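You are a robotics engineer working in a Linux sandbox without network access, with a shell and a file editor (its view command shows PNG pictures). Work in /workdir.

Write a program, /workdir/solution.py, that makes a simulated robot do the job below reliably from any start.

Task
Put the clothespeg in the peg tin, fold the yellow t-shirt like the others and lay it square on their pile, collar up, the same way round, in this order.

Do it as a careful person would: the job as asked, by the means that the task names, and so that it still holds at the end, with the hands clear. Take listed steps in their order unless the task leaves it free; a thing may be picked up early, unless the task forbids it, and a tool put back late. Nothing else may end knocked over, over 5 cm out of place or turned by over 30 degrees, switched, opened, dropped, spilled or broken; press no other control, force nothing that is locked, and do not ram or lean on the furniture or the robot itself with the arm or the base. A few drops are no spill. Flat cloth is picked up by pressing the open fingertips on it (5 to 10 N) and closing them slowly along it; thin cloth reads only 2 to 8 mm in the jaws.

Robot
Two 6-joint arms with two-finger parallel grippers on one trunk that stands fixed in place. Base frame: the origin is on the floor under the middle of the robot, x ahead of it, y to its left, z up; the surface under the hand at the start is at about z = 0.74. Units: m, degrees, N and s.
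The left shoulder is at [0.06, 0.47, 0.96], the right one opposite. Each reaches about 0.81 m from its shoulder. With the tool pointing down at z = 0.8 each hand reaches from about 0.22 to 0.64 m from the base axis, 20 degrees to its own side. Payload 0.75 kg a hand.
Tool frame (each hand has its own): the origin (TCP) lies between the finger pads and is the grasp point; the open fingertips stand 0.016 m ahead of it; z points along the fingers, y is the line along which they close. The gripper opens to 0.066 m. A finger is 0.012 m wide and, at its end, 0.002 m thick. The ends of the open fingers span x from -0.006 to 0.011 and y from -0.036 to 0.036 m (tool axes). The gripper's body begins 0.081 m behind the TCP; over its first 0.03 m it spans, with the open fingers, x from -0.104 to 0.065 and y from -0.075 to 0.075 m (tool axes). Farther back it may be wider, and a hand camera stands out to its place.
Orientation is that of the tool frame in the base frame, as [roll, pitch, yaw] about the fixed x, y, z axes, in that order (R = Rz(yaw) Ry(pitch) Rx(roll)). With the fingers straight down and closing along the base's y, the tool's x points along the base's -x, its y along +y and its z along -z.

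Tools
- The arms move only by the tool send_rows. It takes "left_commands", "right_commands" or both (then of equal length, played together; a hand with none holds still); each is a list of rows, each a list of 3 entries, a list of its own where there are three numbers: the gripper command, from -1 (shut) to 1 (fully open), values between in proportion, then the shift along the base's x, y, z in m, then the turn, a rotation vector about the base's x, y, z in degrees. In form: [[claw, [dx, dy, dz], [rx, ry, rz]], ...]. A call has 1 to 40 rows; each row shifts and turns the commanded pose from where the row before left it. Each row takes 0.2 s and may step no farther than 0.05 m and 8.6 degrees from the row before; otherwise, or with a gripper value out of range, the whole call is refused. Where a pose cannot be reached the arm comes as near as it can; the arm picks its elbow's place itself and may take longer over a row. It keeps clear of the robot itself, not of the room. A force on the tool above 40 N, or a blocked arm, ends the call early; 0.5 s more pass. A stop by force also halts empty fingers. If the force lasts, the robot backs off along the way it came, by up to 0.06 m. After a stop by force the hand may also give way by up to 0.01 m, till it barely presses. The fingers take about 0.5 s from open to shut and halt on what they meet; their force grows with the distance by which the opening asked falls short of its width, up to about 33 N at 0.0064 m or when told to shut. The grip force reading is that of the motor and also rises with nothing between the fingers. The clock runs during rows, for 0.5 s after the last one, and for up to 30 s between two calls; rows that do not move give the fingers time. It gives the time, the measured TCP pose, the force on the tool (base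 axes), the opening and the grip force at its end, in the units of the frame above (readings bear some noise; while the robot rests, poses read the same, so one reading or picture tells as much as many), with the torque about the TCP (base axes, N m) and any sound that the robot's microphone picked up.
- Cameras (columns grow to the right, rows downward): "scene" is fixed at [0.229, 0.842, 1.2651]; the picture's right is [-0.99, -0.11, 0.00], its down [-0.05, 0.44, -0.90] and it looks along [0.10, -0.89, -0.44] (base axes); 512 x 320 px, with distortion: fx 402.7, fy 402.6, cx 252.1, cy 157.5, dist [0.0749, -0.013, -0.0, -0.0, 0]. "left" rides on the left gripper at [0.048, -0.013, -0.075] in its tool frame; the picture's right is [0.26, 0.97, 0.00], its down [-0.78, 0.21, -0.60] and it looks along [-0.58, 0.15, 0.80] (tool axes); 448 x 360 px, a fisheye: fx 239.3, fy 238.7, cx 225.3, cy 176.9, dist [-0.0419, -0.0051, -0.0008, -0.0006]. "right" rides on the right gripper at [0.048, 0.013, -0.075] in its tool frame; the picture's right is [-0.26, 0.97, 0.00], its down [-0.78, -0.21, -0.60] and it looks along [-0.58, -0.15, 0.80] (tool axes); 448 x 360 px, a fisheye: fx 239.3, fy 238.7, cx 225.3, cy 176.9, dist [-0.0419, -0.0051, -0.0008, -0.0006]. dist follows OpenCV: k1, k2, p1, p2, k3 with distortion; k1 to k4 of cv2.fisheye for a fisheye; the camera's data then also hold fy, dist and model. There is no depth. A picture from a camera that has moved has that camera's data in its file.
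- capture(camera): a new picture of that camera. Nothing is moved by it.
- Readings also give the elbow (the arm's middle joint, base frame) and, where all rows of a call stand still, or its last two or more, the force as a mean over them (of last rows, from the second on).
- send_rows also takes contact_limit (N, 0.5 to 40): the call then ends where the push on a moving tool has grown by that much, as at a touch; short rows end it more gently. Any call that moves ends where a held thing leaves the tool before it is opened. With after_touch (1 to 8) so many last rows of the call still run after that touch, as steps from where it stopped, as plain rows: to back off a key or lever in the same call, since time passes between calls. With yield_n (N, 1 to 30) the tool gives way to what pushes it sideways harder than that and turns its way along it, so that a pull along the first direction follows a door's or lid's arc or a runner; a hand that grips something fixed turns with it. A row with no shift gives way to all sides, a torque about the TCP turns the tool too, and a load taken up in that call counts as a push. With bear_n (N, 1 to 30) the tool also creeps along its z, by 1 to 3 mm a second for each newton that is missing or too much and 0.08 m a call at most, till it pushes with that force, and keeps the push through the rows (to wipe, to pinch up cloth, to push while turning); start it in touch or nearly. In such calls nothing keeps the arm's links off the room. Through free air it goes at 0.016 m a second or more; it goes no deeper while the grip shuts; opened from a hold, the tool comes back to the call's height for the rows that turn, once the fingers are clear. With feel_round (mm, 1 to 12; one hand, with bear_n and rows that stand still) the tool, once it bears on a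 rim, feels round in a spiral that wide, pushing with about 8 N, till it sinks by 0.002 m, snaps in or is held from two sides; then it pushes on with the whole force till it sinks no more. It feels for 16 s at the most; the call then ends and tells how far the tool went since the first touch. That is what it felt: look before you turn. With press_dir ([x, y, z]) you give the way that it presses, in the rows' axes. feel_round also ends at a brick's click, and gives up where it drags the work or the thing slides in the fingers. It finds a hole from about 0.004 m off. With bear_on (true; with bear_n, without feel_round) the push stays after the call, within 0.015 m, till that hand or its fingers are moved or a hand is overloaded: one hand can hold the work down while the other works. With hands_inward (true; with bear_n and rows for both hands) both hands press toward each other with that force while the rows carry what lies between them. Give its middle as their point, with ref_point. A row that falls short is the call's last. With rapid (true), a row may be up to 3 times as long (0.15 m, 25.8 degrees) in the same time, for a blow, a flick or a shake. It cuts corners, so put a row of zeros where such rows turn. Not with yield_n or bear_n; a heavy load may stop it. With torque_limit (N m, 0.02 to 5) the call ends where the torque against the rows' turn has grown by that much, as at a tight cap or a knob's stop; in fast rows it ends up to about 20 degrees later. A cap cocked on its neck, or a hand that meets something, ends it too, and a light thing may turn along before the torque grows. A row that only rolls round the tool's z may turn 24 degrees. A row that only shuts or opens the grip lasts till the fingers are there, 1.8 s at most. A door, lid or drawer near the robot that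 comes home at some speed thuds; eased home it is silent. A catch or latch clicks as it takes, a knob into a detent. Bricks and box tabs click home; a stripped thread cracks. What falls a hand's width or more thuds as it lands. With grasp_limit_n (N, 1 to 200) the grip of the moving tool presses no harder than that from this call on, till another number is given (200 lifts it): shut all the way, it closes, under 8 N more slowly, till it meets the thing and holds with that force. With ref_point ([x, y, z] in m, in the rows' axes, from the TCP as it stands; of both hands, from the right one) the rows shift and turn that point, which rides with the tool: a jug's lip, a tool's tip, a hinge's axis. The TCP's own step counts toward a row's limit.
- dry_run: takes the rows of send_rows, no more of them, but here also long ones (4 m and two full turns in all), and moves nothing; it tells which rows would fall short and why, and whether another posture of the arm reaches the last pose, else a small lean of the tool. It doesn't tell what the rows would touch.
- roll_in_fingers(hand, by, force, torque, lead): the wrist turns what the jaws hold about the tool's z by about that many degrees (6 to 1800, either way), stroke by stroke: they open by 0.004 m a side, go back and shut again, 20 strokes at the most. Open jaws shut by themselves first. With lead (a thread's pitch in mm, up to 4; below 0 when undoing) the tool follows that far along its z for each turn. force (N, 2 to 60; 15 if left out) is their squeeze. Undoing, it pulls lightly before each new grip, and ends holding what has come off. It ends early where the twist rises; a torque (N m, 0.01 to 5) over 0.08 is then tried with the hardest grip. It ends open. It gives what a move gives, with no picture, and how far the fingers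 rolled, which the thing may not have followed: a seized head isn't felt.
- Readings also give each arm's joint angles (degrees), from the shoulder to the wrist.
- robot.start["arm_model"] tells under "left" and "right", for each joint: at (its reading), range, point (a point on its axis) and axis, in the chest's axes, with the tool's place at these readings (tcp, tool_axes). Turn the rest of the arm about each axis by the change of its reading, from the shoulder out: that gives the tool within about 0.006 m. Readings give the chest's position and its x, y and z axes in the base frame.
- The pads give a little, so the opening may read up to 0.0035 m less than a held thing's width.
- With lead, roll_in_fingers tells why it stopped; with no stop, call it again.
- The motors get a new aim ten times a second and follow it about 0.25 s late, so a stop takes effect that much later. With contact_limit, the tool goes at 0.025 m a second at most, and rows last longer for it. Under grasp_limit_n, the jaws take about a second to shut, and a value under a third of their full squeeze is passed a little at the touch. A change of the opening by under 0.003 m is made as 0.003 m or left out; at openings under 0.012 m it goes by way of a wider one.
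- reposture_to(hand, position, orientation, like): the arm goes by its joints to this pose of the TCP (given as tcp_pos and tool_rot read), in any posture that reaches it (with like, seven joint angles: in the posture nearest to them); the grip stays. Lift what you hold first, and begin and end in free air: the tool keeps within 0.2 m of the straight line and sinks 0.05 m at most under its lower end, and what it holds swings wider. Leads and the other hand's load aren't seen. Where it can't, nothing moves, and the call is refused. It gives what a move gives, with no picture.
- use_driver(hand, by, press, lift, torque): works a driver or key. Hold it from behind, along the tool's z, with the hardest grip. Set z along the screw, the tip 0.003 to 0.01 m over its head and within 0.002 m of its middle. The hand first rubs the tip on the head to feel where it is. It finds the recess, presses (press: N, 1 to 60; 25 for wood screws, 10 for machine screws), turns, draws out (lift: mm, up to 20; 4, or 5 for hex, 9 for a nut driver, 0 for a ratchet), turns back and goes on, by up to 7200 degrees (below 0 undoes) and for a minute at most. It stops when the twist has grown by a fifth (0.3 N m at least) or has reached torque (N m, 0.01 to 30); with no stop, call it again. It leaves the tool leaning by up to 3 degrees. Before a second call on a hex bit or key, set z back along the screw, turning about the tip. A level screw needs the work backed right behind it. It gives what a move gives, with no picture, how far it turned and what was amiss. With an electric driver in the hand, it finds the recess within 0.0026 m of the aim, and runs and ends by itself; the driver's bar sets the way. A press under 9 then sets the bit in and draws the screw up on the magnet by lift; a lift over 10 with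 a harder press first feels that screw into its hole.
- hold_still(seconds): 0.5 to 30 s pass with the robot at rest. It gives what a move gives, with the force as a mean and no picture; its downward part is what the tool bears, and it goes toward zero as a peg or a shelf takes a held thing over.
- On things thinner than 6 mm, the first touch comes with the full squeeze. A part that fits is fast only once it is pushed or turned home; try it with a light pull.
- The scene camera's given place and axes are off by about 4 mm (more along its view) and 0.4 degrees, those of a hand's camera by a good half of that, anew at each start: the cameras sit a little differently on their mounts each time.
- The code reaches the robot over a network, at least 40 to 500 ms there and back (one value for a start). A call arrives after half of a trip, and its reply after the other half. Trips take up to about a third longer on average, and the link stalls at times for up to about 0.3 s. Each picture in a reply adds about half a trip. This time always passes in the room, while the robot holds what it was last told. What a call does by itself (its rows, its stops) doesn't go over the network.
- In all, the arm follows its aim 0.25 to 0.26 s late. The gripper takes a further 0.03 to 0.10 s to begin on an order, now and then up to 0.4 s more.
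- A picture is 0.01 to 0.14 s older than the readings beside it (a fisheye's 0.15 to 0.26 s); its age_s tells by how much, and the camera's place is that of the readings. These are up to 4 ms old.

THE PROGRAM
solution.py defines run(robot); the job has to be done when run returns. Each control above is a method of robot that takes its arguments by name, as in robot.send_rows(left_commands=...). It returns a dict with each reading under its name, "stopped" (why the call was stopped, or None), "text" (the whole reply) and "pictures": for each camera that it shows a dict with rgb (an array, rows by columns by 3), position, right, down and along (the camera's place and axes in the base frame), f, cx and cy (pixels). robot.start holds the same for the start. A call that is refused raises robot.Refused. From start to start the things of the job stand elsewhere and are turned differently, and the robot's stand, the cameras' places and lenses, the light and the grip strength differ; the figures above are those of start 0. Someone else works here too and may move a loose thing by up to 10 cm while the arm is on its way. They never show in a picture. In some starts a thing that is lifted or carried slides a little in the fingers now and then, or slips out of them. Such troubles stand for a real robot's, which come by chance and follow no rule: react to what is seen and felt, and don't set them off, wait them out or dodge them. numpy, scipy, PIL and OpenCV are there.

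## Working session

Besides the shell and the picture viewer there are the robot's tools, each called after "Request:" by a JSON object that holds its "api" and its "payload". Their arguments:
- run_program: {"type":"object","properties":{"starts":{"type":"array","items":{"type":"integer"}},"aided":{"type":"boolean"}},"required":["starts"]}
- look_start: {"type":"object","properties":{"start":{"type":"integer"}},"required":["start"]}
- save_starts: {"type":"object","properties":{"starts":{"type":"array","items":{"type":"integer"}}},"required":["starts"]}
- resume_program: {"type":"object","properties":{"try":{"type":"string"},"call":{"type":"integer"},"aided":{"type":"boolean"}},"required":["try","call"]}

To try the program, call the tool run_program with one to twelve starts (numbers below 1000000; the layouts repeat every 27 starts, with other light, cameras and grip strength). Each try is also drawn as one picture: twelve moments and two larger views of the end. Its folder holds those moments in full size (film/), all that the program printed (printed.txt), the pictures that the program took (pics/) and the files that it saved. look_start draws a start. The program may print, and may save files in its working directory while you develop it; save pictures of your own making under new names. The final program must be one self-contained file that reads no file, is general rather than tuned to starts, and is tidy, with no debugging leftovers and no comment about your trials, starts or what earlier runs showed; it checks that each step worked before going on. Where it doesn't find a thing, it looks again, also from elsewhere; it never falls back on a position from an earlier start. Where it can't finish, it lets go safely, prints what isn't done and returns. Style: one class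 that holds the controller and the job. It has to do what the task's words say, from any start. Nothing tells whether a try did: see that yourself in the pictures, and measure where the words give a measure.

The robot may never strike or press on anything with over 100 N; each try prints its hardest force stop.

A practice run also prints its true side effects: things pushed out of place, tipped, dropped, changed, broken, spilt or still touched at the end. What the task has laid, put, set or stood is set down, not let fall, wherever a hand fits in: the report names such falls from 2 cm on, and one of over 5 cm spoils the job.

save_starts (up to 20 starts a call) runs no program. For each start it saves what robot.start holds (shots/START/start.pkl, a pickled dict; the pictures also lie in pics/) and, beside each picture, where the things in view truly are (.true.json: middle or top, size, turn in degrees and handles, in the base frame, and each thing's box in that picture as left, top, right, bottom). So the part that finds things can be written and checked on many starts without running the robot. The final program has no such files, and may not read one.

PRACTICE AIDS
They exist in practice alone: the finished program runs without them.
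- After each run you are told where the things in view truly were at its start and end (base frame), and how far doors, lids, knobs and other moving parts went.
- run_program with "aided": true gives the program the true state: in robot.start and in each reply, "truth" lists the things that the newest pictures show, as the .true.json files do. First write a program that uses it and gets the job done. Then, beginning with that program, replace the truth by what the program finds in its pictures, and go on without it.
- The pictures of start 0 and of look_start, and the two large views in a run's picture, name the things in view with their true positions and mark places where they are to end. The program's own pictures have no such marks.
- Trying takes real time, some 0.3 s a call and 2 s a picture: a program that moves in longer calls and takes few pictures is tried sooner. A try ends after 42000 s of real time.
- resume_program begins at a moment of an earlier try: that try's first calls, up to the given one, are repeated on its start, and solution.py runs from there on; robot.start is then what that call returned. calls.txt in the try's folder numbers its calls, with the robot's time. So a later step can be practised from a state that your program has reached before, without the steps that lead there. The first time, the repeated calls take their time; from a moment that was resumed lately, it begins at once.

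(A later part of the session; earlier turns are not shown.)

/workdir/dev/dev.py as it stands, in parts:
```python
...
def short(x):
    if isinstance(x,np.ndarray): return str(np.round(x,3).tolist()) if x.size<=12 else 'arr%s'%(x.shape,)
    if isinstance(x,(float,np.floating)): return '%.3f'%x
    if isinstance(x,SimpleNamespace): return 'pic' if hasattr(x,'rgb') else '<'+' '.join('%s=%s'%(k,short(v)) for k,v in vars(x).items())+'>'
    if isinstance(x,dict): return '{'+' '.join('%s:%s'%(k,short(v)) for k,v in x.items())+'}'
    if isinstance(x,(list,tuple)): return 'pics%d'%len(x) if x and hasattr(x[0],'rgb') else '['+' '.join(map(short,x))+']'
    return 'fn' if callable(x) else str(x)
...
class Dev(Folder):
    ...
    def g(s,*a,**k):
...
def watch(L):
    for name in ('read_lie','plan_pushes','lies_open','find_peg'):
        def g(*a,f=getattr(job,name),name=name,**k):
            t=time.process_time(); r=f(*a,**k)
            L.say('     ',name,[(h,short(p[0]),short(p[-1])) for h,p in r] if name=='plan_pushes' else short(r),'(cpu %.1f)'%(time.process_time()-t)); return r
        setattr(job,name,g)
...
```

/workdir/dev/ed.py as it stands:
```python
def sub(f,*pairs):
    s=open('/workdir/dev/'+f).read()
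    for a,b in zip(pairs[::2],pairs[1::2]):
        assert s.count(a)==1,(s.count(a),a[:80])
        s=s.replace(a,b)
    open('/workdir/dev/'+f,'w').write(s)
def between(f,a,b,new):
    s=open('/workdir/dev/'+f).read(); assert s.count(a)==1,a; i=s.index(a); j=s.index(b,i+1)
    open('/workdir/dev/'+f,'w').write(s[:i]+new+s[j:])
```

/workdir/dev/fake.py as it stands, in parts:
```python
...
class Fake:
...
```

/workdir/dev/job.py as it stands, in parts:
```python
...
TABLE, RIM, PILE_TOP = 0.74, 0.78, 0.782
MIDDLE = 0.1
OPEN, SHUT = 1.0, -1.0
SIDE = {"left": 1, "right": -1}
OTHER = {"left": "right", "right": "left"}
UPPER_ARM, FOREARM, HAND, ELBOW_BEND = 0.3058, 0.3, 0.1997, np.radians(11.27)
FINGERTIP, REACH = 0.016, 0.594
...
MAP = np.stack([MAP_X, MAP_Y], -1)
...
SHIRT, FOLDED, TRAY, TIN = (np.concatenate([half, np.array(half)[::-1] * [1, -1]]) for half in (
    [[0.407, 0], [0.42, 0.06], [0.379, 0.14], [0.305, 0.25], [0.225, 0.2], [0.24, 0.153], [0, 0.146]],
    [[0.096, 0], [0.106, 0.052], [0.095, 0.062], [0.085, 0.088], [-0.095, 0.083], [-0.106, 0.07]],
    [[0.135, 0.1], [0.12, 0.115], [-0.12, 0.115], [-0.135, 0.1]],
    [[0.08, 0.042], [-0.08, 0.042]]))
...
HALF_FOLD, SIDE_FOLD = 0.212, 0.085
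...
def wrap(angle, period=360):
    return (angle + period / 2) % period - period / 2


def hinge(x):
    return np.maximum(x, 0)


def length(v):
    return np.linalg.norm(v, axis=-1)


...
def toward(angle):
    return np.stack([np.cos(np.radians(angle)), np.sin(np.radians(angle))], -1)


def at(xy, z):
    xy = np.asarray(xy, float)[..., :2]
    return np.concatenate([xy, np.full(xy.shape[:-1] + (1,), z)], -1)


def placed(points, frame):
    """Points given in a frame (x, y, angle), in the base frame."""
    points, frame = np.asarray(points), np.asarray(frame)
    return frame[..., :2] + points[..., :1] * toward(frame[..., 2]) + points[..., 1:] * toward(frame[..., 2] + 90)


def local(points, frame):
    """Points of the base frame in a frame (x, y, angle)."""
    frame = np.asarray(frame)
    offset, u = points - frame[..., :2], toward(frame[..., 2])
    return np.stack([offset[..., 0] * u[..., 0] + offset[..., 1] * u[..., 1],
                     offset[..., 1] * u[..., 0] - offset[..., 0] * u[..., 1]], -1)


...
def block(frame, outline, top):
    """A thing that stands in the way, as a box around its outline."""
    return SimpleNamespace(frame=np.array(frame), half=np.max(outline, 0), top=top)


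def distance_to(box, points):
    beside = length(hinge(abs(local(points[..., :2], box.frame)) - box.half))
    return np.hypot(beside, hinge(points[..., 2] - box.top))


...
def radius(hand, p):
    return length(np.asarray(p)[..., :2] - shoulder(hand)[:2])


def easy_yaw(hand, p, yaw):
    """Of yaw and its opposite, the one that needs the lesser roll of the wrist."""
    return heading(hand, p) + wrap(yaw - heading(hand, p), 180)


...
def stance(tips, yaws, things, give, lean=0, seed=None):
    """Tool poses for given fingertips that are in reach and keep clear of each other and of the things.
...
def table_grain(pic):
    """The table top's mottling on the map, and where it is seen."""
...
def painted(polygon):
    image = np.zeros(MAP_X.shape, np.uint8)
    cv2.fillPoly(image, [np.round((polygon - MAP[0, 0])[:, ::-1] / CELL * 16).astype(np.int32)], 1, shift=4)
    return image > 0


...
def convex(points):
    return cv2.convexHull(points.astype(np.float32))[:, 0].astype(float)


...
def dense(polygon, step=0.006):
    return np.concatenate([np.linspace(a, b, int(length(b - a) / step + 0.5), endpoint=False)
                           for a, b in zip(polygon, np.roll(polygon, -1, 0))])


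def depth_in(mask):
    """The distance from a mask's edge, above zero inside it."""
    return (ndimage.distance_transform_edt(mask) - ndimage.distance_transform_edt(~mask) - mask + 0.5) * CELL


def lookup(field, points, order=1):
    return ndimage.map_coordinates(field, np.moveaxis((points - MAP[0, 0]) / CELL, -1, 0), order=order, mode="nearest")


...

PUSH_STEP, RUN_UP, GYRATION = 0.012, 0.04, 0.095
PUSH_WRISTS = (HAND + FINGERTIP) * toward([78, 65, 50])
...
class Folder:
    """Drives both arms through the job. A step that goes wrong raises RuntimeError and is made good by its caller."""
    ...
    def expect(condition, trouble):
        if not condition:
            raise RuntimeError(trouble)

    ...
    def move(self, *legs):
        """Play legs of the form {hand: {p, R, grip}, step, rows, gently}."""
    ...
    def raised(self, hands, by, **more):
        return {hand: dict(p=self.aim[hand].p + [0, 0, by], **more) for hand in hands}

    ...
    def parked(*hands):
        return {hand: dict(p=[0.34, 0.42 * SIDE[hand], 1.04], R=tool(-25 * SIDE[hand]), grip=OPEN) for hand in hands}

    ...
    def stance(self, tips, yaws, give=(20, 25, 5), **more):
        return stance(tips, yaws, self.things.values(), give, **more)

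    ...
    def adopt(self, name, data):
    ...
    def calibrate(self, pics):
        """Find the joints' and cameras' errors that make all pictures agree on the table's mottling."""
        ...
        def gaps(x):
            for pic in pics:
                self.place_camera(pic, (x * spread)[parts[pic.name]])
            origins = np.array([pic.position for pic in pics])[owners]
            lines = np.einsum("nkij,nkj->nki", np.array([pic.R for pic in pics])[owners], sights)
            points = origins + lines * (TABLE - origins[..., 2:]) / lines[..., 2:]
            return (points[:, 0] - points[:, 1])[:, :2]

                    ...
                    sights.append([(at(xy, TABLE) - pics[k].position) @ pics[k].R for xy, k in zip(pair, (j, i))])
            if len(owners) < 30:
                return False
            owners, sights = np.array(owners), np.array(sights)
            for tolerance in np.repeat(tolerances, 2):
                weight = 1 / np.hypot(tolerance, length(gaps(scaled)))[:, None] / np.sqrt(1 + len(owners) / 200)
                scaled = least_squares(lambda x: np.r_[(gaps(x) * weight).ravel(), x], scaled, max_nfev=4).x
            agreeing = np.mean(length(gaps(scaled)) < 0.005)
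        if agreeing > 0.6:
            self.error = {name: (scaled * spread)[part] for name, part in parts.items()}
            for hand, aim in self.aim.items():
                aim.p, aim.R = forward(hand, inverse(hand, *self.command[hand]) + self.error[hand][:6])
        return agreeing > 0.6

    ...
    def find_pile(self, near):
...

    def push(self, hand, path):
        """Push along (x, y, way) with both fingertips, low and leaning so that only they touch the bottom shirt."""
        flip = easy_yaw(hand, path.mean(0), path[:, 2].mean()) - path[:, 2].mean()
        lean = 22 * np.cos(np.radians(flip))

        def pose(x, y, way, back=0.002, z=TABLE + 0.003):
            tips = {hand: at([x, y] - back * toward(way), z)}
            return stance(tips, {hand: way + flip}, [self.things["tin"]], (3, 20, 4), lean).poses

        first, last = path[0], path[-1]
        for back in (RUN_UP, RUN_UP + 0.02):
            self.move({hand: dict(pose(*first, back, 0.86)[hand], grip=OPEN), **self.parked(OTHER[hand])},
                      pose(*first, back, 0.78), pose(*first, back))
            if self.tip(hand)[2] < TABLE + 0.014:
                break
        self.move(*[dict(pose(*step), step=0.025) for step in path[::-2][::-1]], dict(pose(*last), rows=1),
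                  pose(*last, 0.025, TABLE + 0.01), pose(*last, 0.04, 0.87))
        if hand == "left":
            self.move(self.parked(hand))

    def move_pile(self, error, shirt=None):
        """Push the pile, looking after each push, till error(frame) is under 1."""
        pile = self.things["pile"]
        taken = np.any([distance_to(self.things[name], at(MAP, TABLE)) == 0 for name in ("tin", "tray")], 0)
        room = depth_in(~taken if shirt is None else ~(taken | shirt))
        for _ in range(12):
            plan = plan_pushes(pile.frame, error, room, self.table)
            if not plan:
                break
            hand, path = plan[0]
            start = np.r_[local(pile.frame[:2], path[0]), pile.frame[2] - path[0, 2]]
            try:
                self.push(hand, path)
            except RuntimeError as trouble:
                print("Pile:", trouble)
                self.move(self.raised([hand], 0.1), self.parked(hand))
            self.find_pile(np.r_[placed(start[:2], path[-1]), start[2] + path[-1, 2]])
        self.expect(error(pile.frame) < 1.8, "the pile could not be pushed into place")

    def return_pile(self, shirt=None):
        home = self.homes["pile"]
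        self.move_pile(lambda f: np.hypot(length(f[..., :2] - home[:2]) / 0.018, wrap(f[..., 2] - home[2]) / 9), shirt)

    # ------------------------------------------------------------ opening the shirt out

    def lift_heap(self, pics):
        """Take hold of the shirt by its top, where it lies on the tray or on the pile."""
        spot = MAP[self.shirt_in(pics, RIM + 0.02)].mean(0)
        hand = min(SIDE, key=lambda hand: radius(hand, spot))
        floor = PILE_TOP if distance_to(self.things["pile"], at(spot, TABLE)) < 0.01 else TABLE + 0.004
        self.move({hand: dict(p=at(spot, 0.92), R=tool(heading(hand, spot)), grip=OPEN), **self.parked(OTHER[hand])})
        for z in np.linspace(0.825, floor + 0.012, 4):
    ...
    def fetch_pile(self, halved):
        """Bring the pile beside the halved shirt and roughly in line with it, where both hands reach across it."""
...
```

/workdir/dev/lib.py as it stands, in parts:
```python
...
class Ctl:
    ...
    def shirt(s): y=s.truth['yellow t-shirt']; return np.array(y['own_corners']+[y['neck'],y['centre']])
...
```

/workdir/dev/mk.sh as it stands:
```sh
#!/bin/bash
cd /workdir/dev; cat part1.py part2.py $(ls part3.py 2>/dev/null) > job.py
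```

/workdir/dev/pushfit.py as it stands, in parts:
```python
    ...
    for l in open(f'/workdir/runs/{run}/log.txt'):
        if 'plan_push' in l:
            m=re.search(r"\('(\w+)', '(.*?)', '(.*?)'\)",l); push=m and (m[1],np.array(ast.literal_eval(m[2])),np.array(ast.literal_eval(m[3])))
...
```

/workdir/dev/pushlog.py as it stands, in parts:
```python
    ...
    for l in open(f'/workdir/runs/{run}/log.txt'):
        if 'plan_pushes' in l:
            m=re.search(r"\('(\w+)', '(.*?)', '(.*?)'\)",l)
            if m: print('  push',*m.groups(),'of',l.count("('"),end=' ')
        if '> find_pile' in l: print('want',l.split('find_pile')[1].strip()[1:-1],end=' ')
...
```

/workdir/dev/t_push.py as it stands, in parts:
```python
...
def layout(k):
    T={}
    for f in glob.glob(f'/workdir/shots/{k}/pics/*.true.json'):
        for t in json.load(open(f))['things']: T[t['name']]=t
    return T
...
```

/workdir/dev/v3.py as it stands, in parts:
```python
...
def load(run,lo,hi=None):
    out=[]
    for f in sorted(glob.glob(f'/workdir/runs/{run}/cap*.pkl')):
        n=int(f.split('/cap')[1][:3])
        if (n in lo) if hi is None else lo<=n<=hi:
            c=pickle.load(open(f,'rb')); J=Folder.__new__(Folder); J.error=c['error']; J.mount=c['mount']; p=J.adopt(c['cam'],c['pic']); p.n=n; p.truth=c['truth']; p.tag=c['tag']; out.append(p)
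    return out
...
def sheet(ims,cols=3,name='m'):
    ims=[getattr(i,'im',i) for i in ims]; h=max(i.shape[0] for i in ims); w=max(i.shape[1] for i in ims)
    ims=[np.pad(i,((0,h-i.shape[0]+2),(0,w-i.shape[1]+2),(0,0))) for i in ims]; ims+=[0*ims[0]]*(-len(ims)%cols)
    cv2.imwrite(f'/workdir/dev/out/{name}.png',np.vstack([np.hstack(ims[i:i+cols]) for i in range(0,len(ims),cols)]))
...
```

View /workdir/dev/out/m.png

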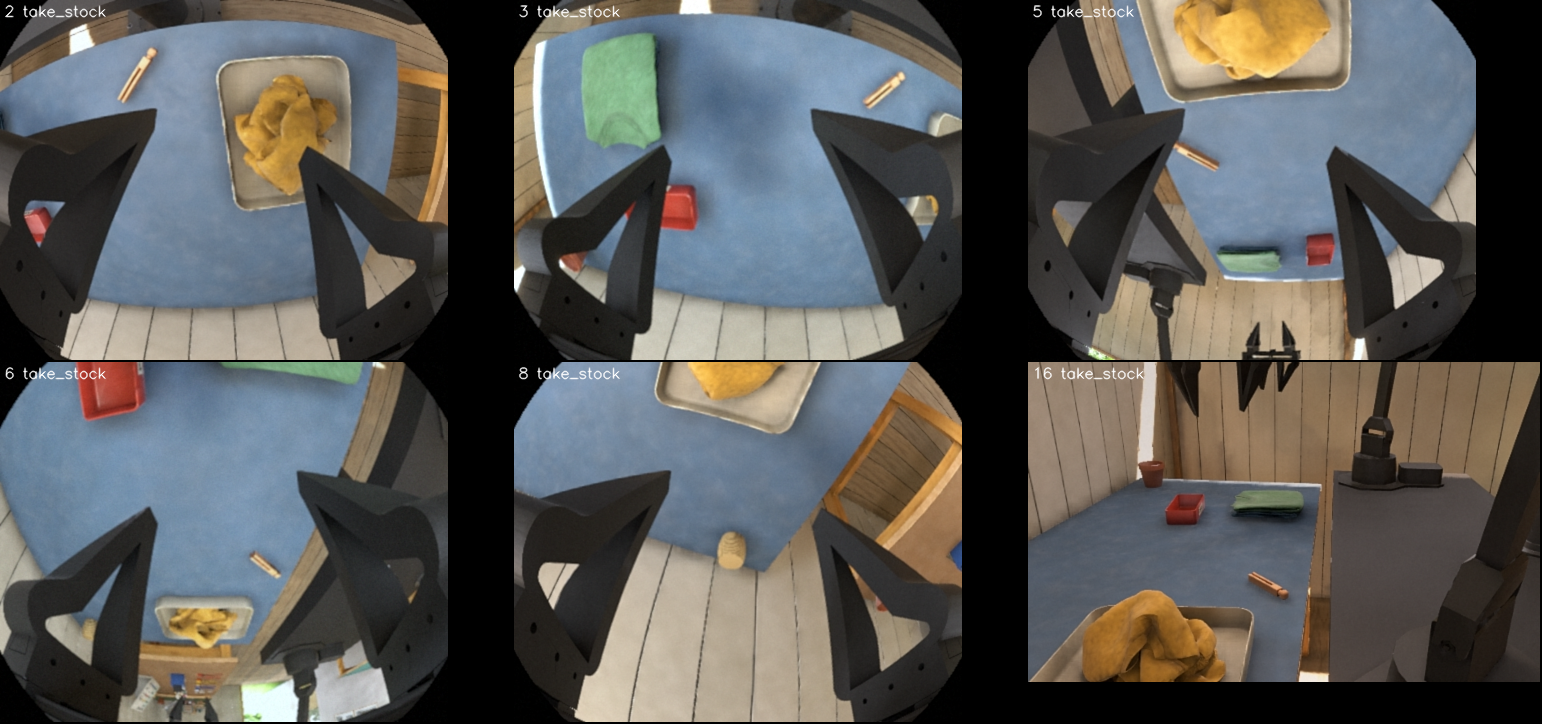

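```bash
cd /workdir/dev; python3 - <<'E'
from ed import *
s=open('part2.py').read(); i=s.index('PUSH_STEP, RUN_UP')
s=s[:i]+'''RUN_UP, PUSH_LEAN = 0.035, 22
PUSH_WRISTS = (HAND + FINGERTIP) * toward([80, 60])
PUSH_KINDS = list(product((0, 90, 180, 270), (-5, -2.5, 0, 2.5, 5)))
POSE_STEP = np.array([0.02, 0.02, 10])
POSES = np.stack(np.mgrid[14:37, -36:8, :36], -1) * POSE_STEP


def pose_cells(frames):
    cells = (frames - POSES[0, 0, 0]) / POSE_STEP
    return np.clip(cells[..., 0], 0, 22), np.clip(cells[..., 1], 0, 43), cells[..., 2] % 36


def pose_lookup(field, frames):
    return ndimage.map_coordinates(np.dstack([field, field[..., :1]]), pose_cells(frames), order=1)


def arc(starts, face, bend, travel):
    """The pile's frames, and the fingertips' (x, y, way), as one of its faces is pushed along a circle."""
    behind, aside = (0.114, -0.008 * bend) if face % 180 == 0 else (0.09, -0.01 * bend)
    turned, starts = np.degrees(bend * travel)[:, None], starts[..., None, :]
    shifts = (travel * np.sinc(turned[:, 0] / 360))[:, None] * toward(face + turned[:, 0] / 2)
    touches = placed([-behind, aside], np.c_[shifts, turned + face])
    return (np.concatenate([placed(shifts, starts), starts[..., 2:] + turned], -1),
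            np.concatenate([placed(touches, starts), starts[..., 2:] + turned + face], -1))


def push_toil(path, travel, room):
    """For each hand, what it costs to push so far along a path; endless from where it lacks reach or room."""
    ways, toil = toward(path[..., 2]), {}
    tips = path[..., :2] - np.where(travel > 0, 0, RUN_UP)[:, None] * ways
    aside = 0.033 * ways[..., ::-1] * [1, -1]
    free = (np.minimum(lookup(room, tips + aside, 0), lookup(room, tips - aside, 0)) > 0.022) & (tips[..., 0] > 0.27)
    for hand, effort in (("left", 1.8), ("right", 1)):
        stretch = np.minimum(*(np.hypot(radius(hand, tips - back * ways), up - 0.21) for back, up in PUSH_WRISTS))
        easy = free & (stretch < REACH - 0.008) & (radius(hand, tips - 0.06 * ways) > 0.28)
        toil[hand] = np.where(np.logical_and.accumulate(easy, -1) & (travel > 0), effort + 2 * travel, np.inf)
    return toil


def push_guide(error, room, table):
    """For each pose of the pile: the risk of passing there, and the toil left, on average, till error is under 1."""
    clearance = np.min([lookup(room, placed(point, POSES)) for point in dense(convex(FOLDED * 1.07), 0.04)], 0)
    risk = (hinge(0.025 - clearance) / 0.012)**2 + (hinge(0.115 - lookup(table, POSES[..., :2])) / 0.025)**2
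    travel, moves = np.arange(16) * 0.02, []
    for face, bend in PUSH_KINDS:
        frames, path = arc(POSES, face, bend, travel)
        cells = np.ravel_multi_index(np.rint(pose_cells(frames)).astype(int), risk.shape, mode="wrap")
        toil = np.minimum(*push_toil(path, travel, room).values()) + np.maximum.accumulate(risk.ravel()[cells], -1)
        moves.append((cells.astype(np.uint16), toil.astype(np.float32)))
    rest = np.full(risk.shape, 40.0)
    for _ in range(14):
        best = np.min([(toil + np.float32(rest.ravel())[cells]).min(-1) for cells, toil in moves], 0)
        rest = np.where(error(POSES) < 1, error(POSES) / 2, np.minimum(best, 40))
        rest = ndimage.gaussian_filter(rest, 0.5, mode=("nearest", "nearest", "wrap"))
    return SimpleNamespace(risk=risk, rest=rest, room=room)


def best_push(frame, guide):
    """The hand, the fingertips' path and the pile's next frame for the push that leaves the least toil."""
    travel, options = np.arange(31) * 0.01, []
    for face, bend in PUSH_KINDS:
        frames, path = arc(frame, face, bend, travel)
        after = pose_lookup(guide.rest, frames) + np.maximum.accumulate(pose_lookup(guide.risk, frames))
        for hand, toil in push_toil(path, travel, guide.room).items():
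            n = np.argmin(toil + after)
            options.append(SimpleNamespace(toil=(toil + after)[n], hand=hand, path=path[:n + 1], frame=frames[n]))
    return min(options, key=lambda option: option.toil)
'''
open('part2.py','w').write(s)
between('part3.py','    def push(','    # ------------------------------------------------------------ opening the shirt out','''    def push(self, hand, path):
        """Push along (x, y, way) with both fingertips, low and leaning so that only they touch the bottom shirt."""
        flip = easy_yaw(hand, path.mean(0), path[:, 2].mean()) - path[:, 2].mean()
        lean = PUSH_LEAN * np.cos(np.radians(flip))

        def pose(x, y, way, back=0, height=0.007):
            tip = at([x, y] - back * toward(way), TABLE + height + 0.03 * hinge(radius(hand, [x, y]) - 0.5))
            return stance({hand: tip}, {hand: way + flip}, [self.things["tin"]], (3, 20, 4), lean).poses

        first, last = path[0], path[-1]
        for back in (RUN_UP, RUN_UP + 0.02):
            self.move({hand: dict(pose(*first, back, 0.12)[hand], grip=OPEN), **self.parked(OTHER[hand])},
                      pose(*first, back, 0.04), pose(*first, back, 0.003))
            if self.tip(hand)[2] < TABLE + 0.017:
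                break
        self.move(*[dict(pose(*step), step=0.031) for step in path[::-3][::-1]], pose(*last),
                  pose(*last, 0.025, 0.015), pose(*last, 0.035, 0.13))
        if hand == "left":
            self.move(self.parked(hand))

    def move_pile(self, error, shirt=None):
        """Push the pile, looking after each push, till error(frame) is under 1."""
        pile, guide = self.things["pile"], None
        for _ in range(14):
            if error(pile.frame) < 1:
                return
            taken = np.any([distance_to(self.things[name], at(MAP, TABLE)) == 0 for name in ("tin", "tray")], 0)
            guide = guide or push_guide(error, depth_in(~taken if shirt is None else ~(taken | shirt)), self.table)
            push = best_push(pile.frame, guide)
            if push.toil > 35:
                break
            try:
                self.push(push.hand, push.path)
            except RuntimeError as trouble:
                print("Pile:", trouble)
                self.move(self.raised([push.hand], 0.1), self.parked(push.hand))
            self.find_pile(push.frame)
        self.expect(error(pile.frame) < 1.7, "the pile could not be pushed into place")

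    def return_pile(self, shirt=None):
        home = self.homes["pile"]
        self.move_pile(lambda f: np.hypot(length(f[..., :2] - home[:2]) / 0.023, wrap(f[..., 2] - home[2]) / 14), shirt)

''')
sub('dev.py',"'plan_pushes','lies_open','find_peg'","'best_push','lies_open'","[(h,short(p[0]),short(p[-1])) for h,p in r] if name=='plan_pushes' else short(r)","[(r.hand,short(r.path[0]),short(r.path[-1])),round(r.toil,1)] if name=='best_push' else short(r)")
sub('pushlog.py',"'plan_pushes' in l","'best_push' in l","'of',l.count(\"('\")","l.split('),')[1].split(']')[0]")
sub('pushfit.py',"'plan_push' in l","'best_push' in l")
E
./mk.sh; cat > t_plan.py <<'E'
from t_push import *
import job
L={3:((.466,-.482,3),(.711,-.341,-73),.324),26:((.377,-.443,5),(.607,-.356,-82),.224)}
def lay(k):
    if k in L: return L[k]
    T=layout(k); g,t=T['folded green t-shirt'],T['wash tin']
    return (*g['centre'][:2],g['yaw']+90),(*t['top'][:2],t['yaw']),{8:.372,12:.212,2:.24,5:.22,7:.26,6:.264}.get(k,.275)
rng=np.random.default_rng(0)
for k in map(int,sys.argv[1:]):
  for ang in (90,-90):
    pile,tin,E=lay(k); J=Folder(Fake(0)); J.edge=E
    J.things={'pile':block(pile,FOLDED,PILE_TOP),'tin':block(tin,TIN,RIM+0.005),'tray':block([0.45,0.535,0],TRAY,RIM)}
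    J.table=depth_in(painted(np.array([[E,-0.76],[0.95,-0.76],[0.95,0.63],[E,0.63]]))); J.homes={'pile':np.array(pile)}
    o=np.array([max(0.44,E+0.135),MIDDLE-0.012])+(0-0.088-HALF_FOLD)*toward(ang); fr=np.r_[o,ang]
    sh=painted(placed(SHIRT,fr))&(local(MAP,fr)[...,0]>HALF_FOLD); halved=SimpleNamespace(frame=fr,fold=HALF_FOLD,mask=sh,top='left' if ang>0 else 'right')
    cache={}; pg=job.push_guide
    def guide(e,r,t):
        key=e.__name__
        if key not in cache: t0=time.time(); cache[key]=pg(e,r,t); cache['t']=time.time()-t0
        return cache[key]
    job.push_guide=guide; log=[]; clear=[]
    J.push=lambda h,p: log.append(h[0])
    def find(near):
        f=J.things['pile'].frame=near+rng.normal(size=3)*[0.008,0.008,3.5]; clear.append(distance_to(J.things['tin'],at(placed(dense(FOLDED*1.07),f),TABLE)).min())
    J.find_pile=find; res=[]; ends=[]
    for rep in range(20):
        J.things['pile'].frame=np.array(pile); r=[]
        for step in (lambda:J.fetch_pile(halved),J.return_pile):
            log.clear()
            try: step(); r+=[len(log),log.count('l')]
            except RuntimeError: r+=[99,0]
            if len(r)==2: ends.append(J.things['pile'].frame*[1,1,0]+[0,0,wrap(J.things['pile'].frame[2])])
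        res.append(r)
    res=np.array(res); job.push_guide=pg
    print(k,ang,'fetch med %d max %d | back med %d max %d fails %d left %.1f | at'%(np.median(res[:,0]),res[:,0].max(),np.median(res[:,2]),res[:,2].max(),(res[:,2]==99).sum(),res[:,3].mean()),np.mean(ends,0).round(2),'tin gap p5 %.3f'%np.percentile(clear,5),'guide %.1f s'%cache['t'],flush=True)
E
(OMP_NUM_THREADS=1 timeout 560 python3 t_plan.py 1 2 5 6 7 8 26 > out/p1.txt 2>&1 &) ; OMP_NUM_THREADS=1 timeout 560 python3 t_plan.py 3 10 12 15 20 21 > out/p2.txt 2>&1; while pgrep -f t_plan >/dev/null; do sleep 2; done; cat out/p1.txt out/p2.txt
```

```text
1 90 fetch med 4 max 5 | back med 3 max 9 fails 0 left 0.0 | at [  0.42  -0.17 118.23] tin gap p5 0.046 guide 8.2 s
1 -90 fetch med 2 max 4 | back med 3 max 4 fails 0 left 0.0 | at [  0.41  -0.2  -58.92] tin gap p5 0.040 guide 7.8 s
2 90 fetch med 3 max 5 | back med 3 max 9 fails 0 left 0.0 | at [  0.41  -0.17 118.22] tin gap p5 0.044 guide 7.5 s
2 -90 fetch med 4 max 8 | back med 4 max 7 fails 0 left 0.0 | at [  0.41  -0.2  -67.92] tin gap p5 0.031 guide 9.0 s
5 90 fetch med 3 max 4 | back med 4 max 99 fails 1 left 0.1 | at [  0.44  -0.16 119.58] tin gap p5 0.047 guide 8.6 s
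5 -90 fetch med 2 max 4 | back med 5 max 9 fails 0 left 0.3 | at [  0.43  -0.18 -54.76] tin gap p5 0.053 guide 9.0 s
6 90 fetch med 3 max 3 | back med 3 max 10 fails 0 left 0.0 | at [  0.42  -0.17 119.23] tin gap p5 0.073 guide 8.5 s
6 -90 fetch med 4 max 8 | back med 4 max 11 fails 0 left 0.0 | at [  0.41  -0.2  -63.64] tin gap p5 0.050 guide 9.7 s
7 90 fetch med 4 max 7 | back med 4 max 9 fails 0 left 0.1 | at [  0.41  -0.18 114.43] tin gap p5 0.041 guide 10.0 s
7 -90 fetch med 6 max 13 | back med 4 max 6 fails 0 left 0.0 | at [  0.41  -0.2  -62.03] tin gap p5 0.024 guide 8.7 s
8 90 fetch med 5 max 13 | back med 8 max 14 fails 0 left 0.3 | at [  0.48  -0.15 121.07] tin gap p5 0.039 guide 8.7 s
8 -90 fetch med 6 max 99 | back med 7 max 99 fails 1 left 0.0 | at [  0.47  -0.2  -59.88] tin gap p5 0.049 guide 8.0 s
26 90 fetch med 5 max 10 | back med 5 max 14 fails 0 left 0.1 | at [  0.41  -0.17 109.37] tin gap p5 0.035 guide 8.2 s
26 -90 fetch med 6 max 99 | back med 5 max 8 fails 0 left 0.1 | at [  0.41  -0.19 -71.01] tin gap p5 0.031 guide 8.4 s
3 90 fetch med 4 max 5 | back med 4 max 8 fails 0 left 0.0 | at [  0.45  -0.16 122.67] tin gap p5 0.055 guide 8.4 s
3 -90 fetch med 3 max 5 | back med 4 max 9 fails 0 left 0.0 | at [  0.44  -0.18 -56.01] tin gap p5 0.043 guide 8.5 s
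10 90 fetch med 3 max 6 | back med 4 max 7 fails 0 left 0.2 | at [  0.42  -0.15 106.72] tin gap p5 0.033 guide 7.8 s
10 -90 fetch med 4 max 11 | back med 4 max 7 fails 0 left 0.0 | at [  0.41  -0.19 -64.76] tin gap p5 0.050 guide 7.9 s
12 90 fetch med 3 max 5 | back med 4 max 10 fails 0 left 0.1 | at [  0.45  -0.16 118.2 ] tin gap p5 0.045 guide 7.9 s
12 -90 fetch med 4 max 11 | back med 3 max 7 fails 0 left 0.1 | at [  0.41  -0.2  -62.47] tin gap p5 0.047 guide 7.4 s
15 90 fetch med 3 max 6 | back med 4 max 7 fails 0 left 0.1 | at [  0.43  -0.17 117.4 ] tin gap p5 0.021 guide 8.5 s
15 -90 fetch med 3 max 5 | back med 4 max 14 fails 0 left 0.0 | at [  0.41  -0.2  -64.04] tin gap p5 0.052 guide 7.8 s
20 90 fetch med 3 max 5 | back med 4 max 9 fails 0 left 0.1 | at [  0.43  -0.16 112.32] tin gap p5 0.053 guide 7.8 s
20 -90 fetch med 3 max 6 | back med 4 max 14 fails 0 left 0.1 | at [  0.41  -0.19 -65.21] tin gap p5 0.052 guide 8.5 s
21 90 fetch med 3 max 5 | back med 6 max 99 fails 1 left 0.2 | at [  0.44  -0.16 119.55] tin gap p5 0.039 guide 7.5 s
21 -90 fetch med 4 max 9 | back med 4 max 11 fails 0 left 0.1 | at [  0.4   -0.2  -60.46] tin gap p5 0.048 guide 9.4 s
```

```bash
cd /workdir/dev; python3 - <<'E'
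from ed import *
sub('part3.py','''        for _ in range(14):
            if error(pile.frame) < 1:
''','''        for pushes in range(30):
            if error(pile.frame) < np.interp(pushes, [2, 6], [1, 1.35]):
''')
E
./mk.sh; cat > t_cal.py <<'E'
from v3 import *
import job
def calset(run):
    k=int(run.split('start')[1])
    P=load(run,1,16); c=pickle.load(open(sorted(glob.glob(f'/workdir/runs/{run}/cap*.pkl'))[0],'rb'))
    J=Folder.__new__(Folder); J.error=c['error']; J.mount=c['mount']; J.aim={}
    s=pickle.load(open(f'/workdir/shots/{k}/start.pkl','rb'))
    return J,[J.adopt(n,d) for n,d in s['pictures'].items()]+P
if __name__=='__main__':
    mg=job.match_grain; counts=[]
    def m(a,b,search):
        r=mg(a,b,search); counts.append((search,len(r))); return r
    job.match_grain=m
    for run in sys.argv[1:]:
        J,P=calset(run); counts.clear(); print(run,J.calibrate(P),{s:sum(n for t,n in counts if t==s) for s in (24,8,4)},[np.degrees(J.error[h][:6]).round(1) for h in SIDE])
E
python3 t_cal.py 018_start26 018_start3 018_start8 018_start12 018_start20 018_start7 017_start5; python3 - <<'E'
from t_cal import *
ims=[]
for run in ('018_start26','018_start12'):
    J,P=calset(run)
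    for p in P[3:6]:
        g,seen=table_grain(p); ims.append(cv2.cvtColor(np.uint8((g*45+128)*(0.5+0.5*seen))[::-1,::-1].copy(),cv2.COLOR_GRAY2BGR))
sheet(ims)
E
```

```text
018_start26 False {24: 3170, 8: 5185, 4: 4871} [array([0., 0., 0., 0., 0., 0.]), array([0., 0., 0., 0., 0., 0.])]
018_start3 True {24: 2236, 8: 4617, 4: 4978} [array([-0.6, -0.4,  0.2,  1.7, -1.7,  1.2]), array([ 1.3,  0.5, -0.6, -4.2, -0.3,  2.5])]
018_start8 True {24: 3194, 8: 5041, 4: 5229} [array([-0.6,  0.2, -0.6,  1. , -0.3,  2.4]), array([ 0.2,  0.2, -0.2, -0.4, -2.2, -2.2])]
018_start12 True {24: 3213, 8: 4785, 4: 5050} [array([ 0.3,  0.2, -0.1, -1.2,  0.4, -0.2]), array([-0.2,  0.1, -0.1,  0.9,  0.4, -0.1])]
018_start20 True {24: 3422, 8: 4752, 4: 5022} [array([-0.3, -0.1, -0.1,  0.1,  2.2, -0.6]), array([ 0.5,  0.3, -0.2, -1.4,  1.8, -2.4])]
018_start7 True {24: 3271, 8: 4746, 4: 4958} [array([ 0.2,  0.6, -0.1, -0.8,  1.1,  1.7]), array([-0. , -0.1, -0.1,  0.5,  0.9,  1.4])]
017_start5 True {24: 3635, 8: 5436, 4: 5659} [array([ 0.2,  0.1, -0.6,  0.6, -0.5,  1. ]), array([ 0.7,  0.3,  0.1, -3.4,  0.9, -0.3])]
```

View /workdir/dev/out/m.png

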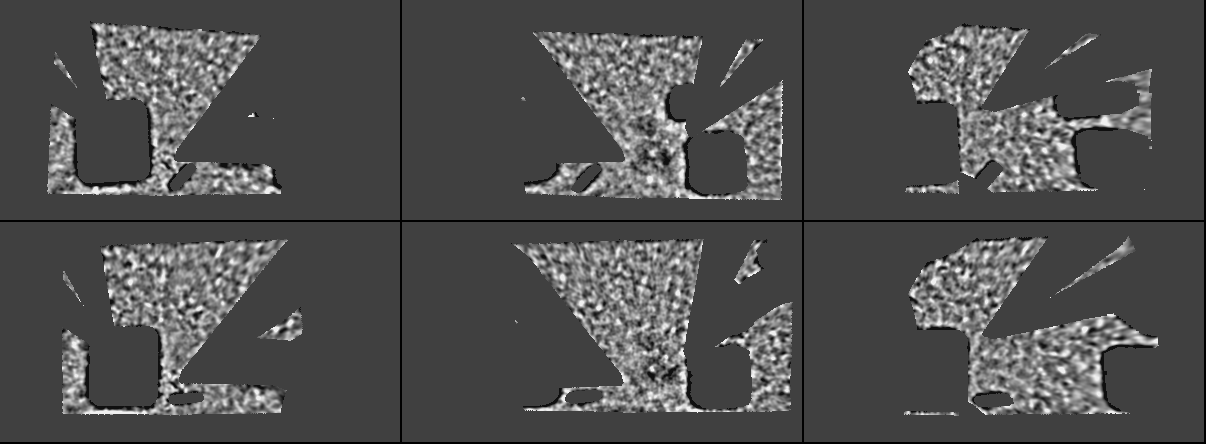

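```bash
cd /workdir/dev; cat > t_cal2.py <<'E'
from t_cal import *
import inspect,textwrap
src=textwrap.dedent(inspect.getsource(Folder.calibrate)).replace("    if agreeing > 0.6:","    self.dbg=(gaps(scaled),owners,scaled*spread,agreeing)\n    if True:")
ns=dict(vars(job)); exec(src,ns); np.set_printoptions(precision=1,suppress=True,linewidth=200)
for run in sys.argv[1:]:
    J,P=calset(run); ns['calibrate'](J,P); g,o,x,a=J.dbg
    print(run,'agree %.2f median %.1f'%(a,1000*np.median(length(g))),np.degrees(x[:6]),np.degrees(x[12:18]),x[24:27]*1000,x[6:9]*1000,x[18:21]*1000)
    print('   ',*['%s%s'%(p.name[0],(1000*np.median(np.r_[g[o[:,0]==i],-g[o[:,1]==i]],0)).round().astype(int)) for i,p in enumerate(P) if (o==i).any()])
E
python3 t_cal2.py 018_start26 018_start3 018_start8 018_start12 018_start20 018_start7 017_start5
```

```text
018_start26 agree 0.51 median 4.9 [-0.8 -0.5  0.2  1.1 -0.8  0.5] [ 1.1  0.1 -0.  -2.7 -1.8 -2.1] [-1.6  8.3  2.1] [ 1.9 -2.2 -4.5] [ 2.6  0.4 -4. ]
    s[0 0] r[1 0] l[6 4] l[-7  4] r[-4 -2] l[1 1] r[1 0] l[8 0] r[2 0] l[-2 -1] r[ 0 -1] l[ 0 -2] r[-1  2] s[0 0]
018_start3 agree 0.83 median 2.7 [-0.6 -0.4  0.2  1.7 -1.7  1.2] [ 1.3  0.5 -0.6 -4.2 -0.3  2.5] [ 0.8 -3.5 -2.2] [ 0.8  3.  -3.2] [-1.4  1.5 -0.5]
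    s[0 0] r[0 0] l[2 0] l[-2 -1] r[0 0] l[0 0] r[0 0] l[1 0] r[0 0] l[0 0] r[0 0] l[1 1] r[0 0] s[0 0]
018_start8 agree 0.92 median 1.9 [-0.6  0.2 -0.6  1.  -0.3  2.4] [ 0.2  0.2 -0.2 -0.4 -2.2 -2.2] [ 5.9  3.7 -4.2] [ 0.3 -0.2 -3.6] [-1.1 -1.3  2.9]
    s[0 0] r[0 0] l[-1  1] l[0 0] r[0 0] l[0 0] r[0 0] l[1 0] r[0 0] l[0 0] r[1 0] l[0 0] r[ 0 -1] s[0 0]
018_start12 agree 0.92 median 1.9 [ 0.3  0.2 -0.1 -1.2  0.4 -0.2] [-0.2  0.1 -0.1  0.9  0.4 -0.1] [ 5.5  8.1 -1.1] [1.7 2.7 0.8] [ 0.  -0.7 -0.4]
    s[0 0] r[0 0] l[0 0] l[0 0] r[-1  0] l[0 0] r[0 0] l[1 0] r[0 0] l[-1  0] r[0 0] l[-1  0] r[0 0] s[0 0]
018_start20 agree 0.90 median 1.8 [-0.3 -0.1 -0.1  0.1  2.2 -0.6] [ 0.5  0.3 -0.2 -1.4  1.8 -2.4] [-5.7  3.7 -0.2] [ 0.4  1.4 -2.5] [ 1.3 -0.9 -0.8]
    s[0 0] r[0 1] l[0 0] l[0 0] r[0 0] l[0 0] r[0 0] l[0 1] r[0 0] l[-1 -1] r[0 0] l[0 0] r[0 0] s[0 0]
018_start7 agree 0.81 median 2.4 [ 0.2  0.6 -0.1 -0.8  1.1  1.7] [-0.  -0.1 -0.1  0.5  0.9  1.4] [ 0.6  6.  -2.3] [ 1.9  0.6 -2.1] [-2.1  2.  -0. ]
    s[0 0] r[0 0] l[ 0 -1] l[ 1 -1] r[0 0] l[0 0] r[0 0] l[6 4] r[0 0] l[-2  0] r[0 0] l[-1  1] r[0 0] s[0 0]
017_start5 agree 0.90 median 1.8 [ 0.2  0.1 -0.6  0.6 -0.5  1. ] [ 0.7  0.3  0.1 -3.4  0.9 -0.3] [ 4.9 -3.2 -2. ] [-0.4  3.4  2.1] [-1.1  0.6 -0. ]
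    s[0 0] r[0 0] l[0 0] l[1 0] r[0 0] l[0 0] r[-1  0] l[0 0] r[0 0] l[0 0] r[0 0] l[-1  0] r[0 0] s[0 0]
```

```bash
cd /workdir; ls; ls dev; wc -l dev/part*.py dev/job.py; cat solution.py; cat dev/dev.py
```

```text
dev
pics
runs
shots
solution.py
start0
__pycache__
core.py
dev.py
devjob.py
ed.py
exp.py
exp2.py
fake.py
job.py
lib.py
mk.sh
montage.py
orth.py
out
part1.py
part2.py
part3.py
pushfit.py
pushlog.py
reg.py
see.py
sheet.py
show.sh
stiff.py
t.py
t_cal.py
t_cal2.py
t_plan.py
t_push.py
v2.py
v3.py
view.py
   419 dev/part1.py
   169 dev/part2.py
   726 dev/part3.py
  1314 dev/job.py
  2628 total
import sys; sys.path.insert(0,'/workdir/dev')
from dev import *
def run(robot):
    s=dev(robot)
    if not s.attempt(lambda: s.stow_peg(s.take_stock())): return
    s.find_pile(s.things["pile"].frame); s.homes = {name: s.things[name].frame.copy() for name in ("pile", "tray")}
    s.things['tray'].frame=np.array([0.45,0.55,0])
    ang=90 if s.homes['pile'][2]*1000%2<1.3 else -90
    o=np.array([max(0.44,s.edge+0.135),MIDDLE-0.012])+(0-0.088-HALF_FOLD)*toward(ang); fr=np.r_[o,ang]
    sh=painted(placed(SHIRT,fr))&(local(MAP,fr)[...,0]>HALF_FOLD)
    s.attempt(s.fetch_pile,SimpleNamespace(frame=fr,fold=HALF_FOLD,mask=sh,top='left' if ang>0 else 'right'))
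    s.attempt(s.return_pile)
"""Development wrapper: logs, keeps pictures and checkpoints."""
import sys, time, pickle, os, shutil, traceback, functools
sys.path.insert(0,'/workdir/dev')
import job
from job import *
class Link:
    def __init__(s,robot):
        s.r=robot; s.start=robot.start; s.Refused=robot.Refused; s.n=0; s.truth={}; s.f=open('log.txt','w'); s.note(robot.start); s.tags=['']; s.job=None; s.last=robot.start; s.t0=time.time(); s.shown={}
    @property
    def tag(s): return '.'.join(s.tags[-2:]).strip('.')
    def note(s,r):
        for t in r.get('truth',[]) or []: s.truth[t['name']]=t
    def say(s,*a): print(*a,file=s.f,flush=True)
    def send_rows(s,**kw):
        t=time.time(); L=s.last=s.r.send_rows(**kw); s.n+=1; s.note(L); hands=[h for h in SIDE if h+'_commands' in kw]
        line='#%d %s [%.1f s, %d rows, real %.0f/%.0f] %s'%(s.n,s.tag,L['clock'],len(kw[hands[0]+'_commands']),time.time()-t,time.time()-s.t0,L['stopped'] or '')
        for h in hands:
            J=s.job; p,R=forward(h,np.radians(np.delete(L[h+'_joint angles'],2))+J.error[h][:6])
            line+=' | %s %s e%s lean %.0f F%s w%.1f'%(h[0],J.aim[h].p.round(3).tolist(),((p-J.aim[h].p)*1000).round().astype(int).tolist(),np.degrees(np.arccos(-R[2,2])),np.round(L[h+'_contact_force']).astype(int).tolist(),L[h+'_gripper_width']*1000)
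        extra=[l for l in L['text'].split('\n') if not l.startswith(('clock','left_','right_','chest','left joints','right joints'))]
        s.say(line.replace(', ',','),*extra); return L
    def reposture_to(s,**kw):
        s.n+=1; s.say('#%d reposture'%s.n,kw['hand']); s.last=s.r.reposture_to(**kw); return s.last
    def capture(s,camera):
        r=s.r.capture(camera=camera); s.n+=1; s.note(r)
        pickle.dump(dict(cam=camera,tag=s.tag,pic=r['pictures'][camera],error=s.job.error,mount=s.job.mount,state={k:v for k,v in s.last.items() if k not in('pictures','text','arm_model')},truth=dict(s.truth)),open('cap%03d_%s_%s.pkl'%(s.n,camera,s.tag),'wb'))
        return r
    def __getattr__(s,k): return getattr(s.r,k)
def short(x):
    if isinstance(x,np.ndarray): return str(np.round(x,3).tolist()) if x.size<=12 else 'arr%s'%(x.shape,)
    if isinstance(x,(float,np.floating)): return '%.3f'%x
    if isinstance(x,SimpleNamespace): return 'pic' if hasattr(x,'rgb') else '<'+' '.join('%s=%s'%(k,short(v)) for k,v in vars(x).items())+'>'
    if isinstance(x,dict): return '{'+' '.join('%s:%s'%(k,short(v)) for k,v in x.items())+'}'
    if isinstance(x,(list,tuple)): return 'pics%d'%len(x) if x and hasattr(x[0],'rgb') else '['+' '.join(map(short,x))+']'
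    return 'fn' if callable(x) else str(x)
STEPS='take_stock stow_peg grasp_peg deliver_peg make_room shift_tray find_pile push return_pile lift_heap take_end trail open_out spread halve read_halved fetch_pile drape advance finish set_down pinch hoist tauten verify'.split()
NOTED='calibrate tray_in tin_in pile_in peg_in side_hold waist_hold flaws'.split()
SAVED='make_room advance finish fetch_pile drape return_pile'.split()
PEEK={'hoist','tauten'}
class Dev(Folder):
    def __init__(s,robot,saved=None):
        L=Link(robot); L.job=s; shutil.copy('/workdir/dev/job.py','job.py')
        if saved:
            S=pickle.load(open(saved,'rb')); s.__dict__.update(S['job']); L.truth.update(S['truth']); L.n=S['n']; s.robot=L; L.last=s.state; s.args=S['args']
        else: Folder.__init__(s,L)
    def save(s,name,args):
        L=s.robot; d={k:v for k,v in s.__dict__.items() if k not in('robot','args')}; d['state']={k:v for k,v in s.state.items() if k not in('pictures','arm_model')}
        pickle.dump(dict(job=d,truth=dict(L.truth),n=L.n,args=args),open('%03d_%s.sav'%(L.n,name),'wb'))
    def truths(s):
        L=s.robot
        for n,t in L.truth.items():
            if n.split()[-1] in('pot','spool') or L.shown.get(n)==str(t.get('centre'))+str(t.get('yaw')) and 'folded' not in n: continue
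            L.shown[n]=str(t.get('centre'))+str(t.get('yaw'))
            L.say('      true',n,*[str(t[k]).replace(' ','') for k in ('centre','yaw','own_corners','neck','top_z','lies_open') if k in t])
def traced(name,step):
    f=getattr(Folder,name)
    @functools.wraps(f)
    def g(s,*a,**k):
        L=s.robot
        if step:
            if name in SAVED: s.save(name,a)
            L.say(' '*len(L.tags)+'>',name,short(list(a)) if a else ''); L.tags.append(name)
        t=time.process_time()
        try:
            r=f(s,*a,**k)
            if r is not None or not step: L.say(' '*len(L.tags)+'=',name,short(r),'(cpu %.1f)'%(time.process_time()-t))
            if name in PEEK and getattr(s,'peek',False): s.shoot('scene')
            if name in('take_stock','find_pile','shift_tray','stow_peg','read_halved','flaws'): s.truths()
            if name=='calibrate': L.say('   errors',*[np.degrees(s.error[h][:6]).round(1) for h in SIDE])
            return r
        except RuntimeError as e:
            L.say(' '*len(L.tags)+'!',name,e); raise
        finally:
            if step: L.tags.pop()
    return g
for n in STEPS+NOTED:
    if hasattr(Folder,n): setattr(Dev,n,traced(n,n in STEPS))
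def watch(L):
    for name in ('read_lie','best_push','lies_open'):
        def g(*a,f=getattr(job,name),name=name,**k):
            t=time.process_time(); r=f(*a,**k)
            L.say('     ',name,[(r.hand,short(r.path[0]),short(r.path[-1])),round(r.toil,1)] if name=='best_push' else short(r),'(cpu %.1f)'%(time.process_time()-t)); return r
        setattr(job,name,g)
def dev(robot,saved=None,cls=Dev,peek=False):
    s=cls(robot,saved); s.peek=peek; watch(s.robot); return s
```

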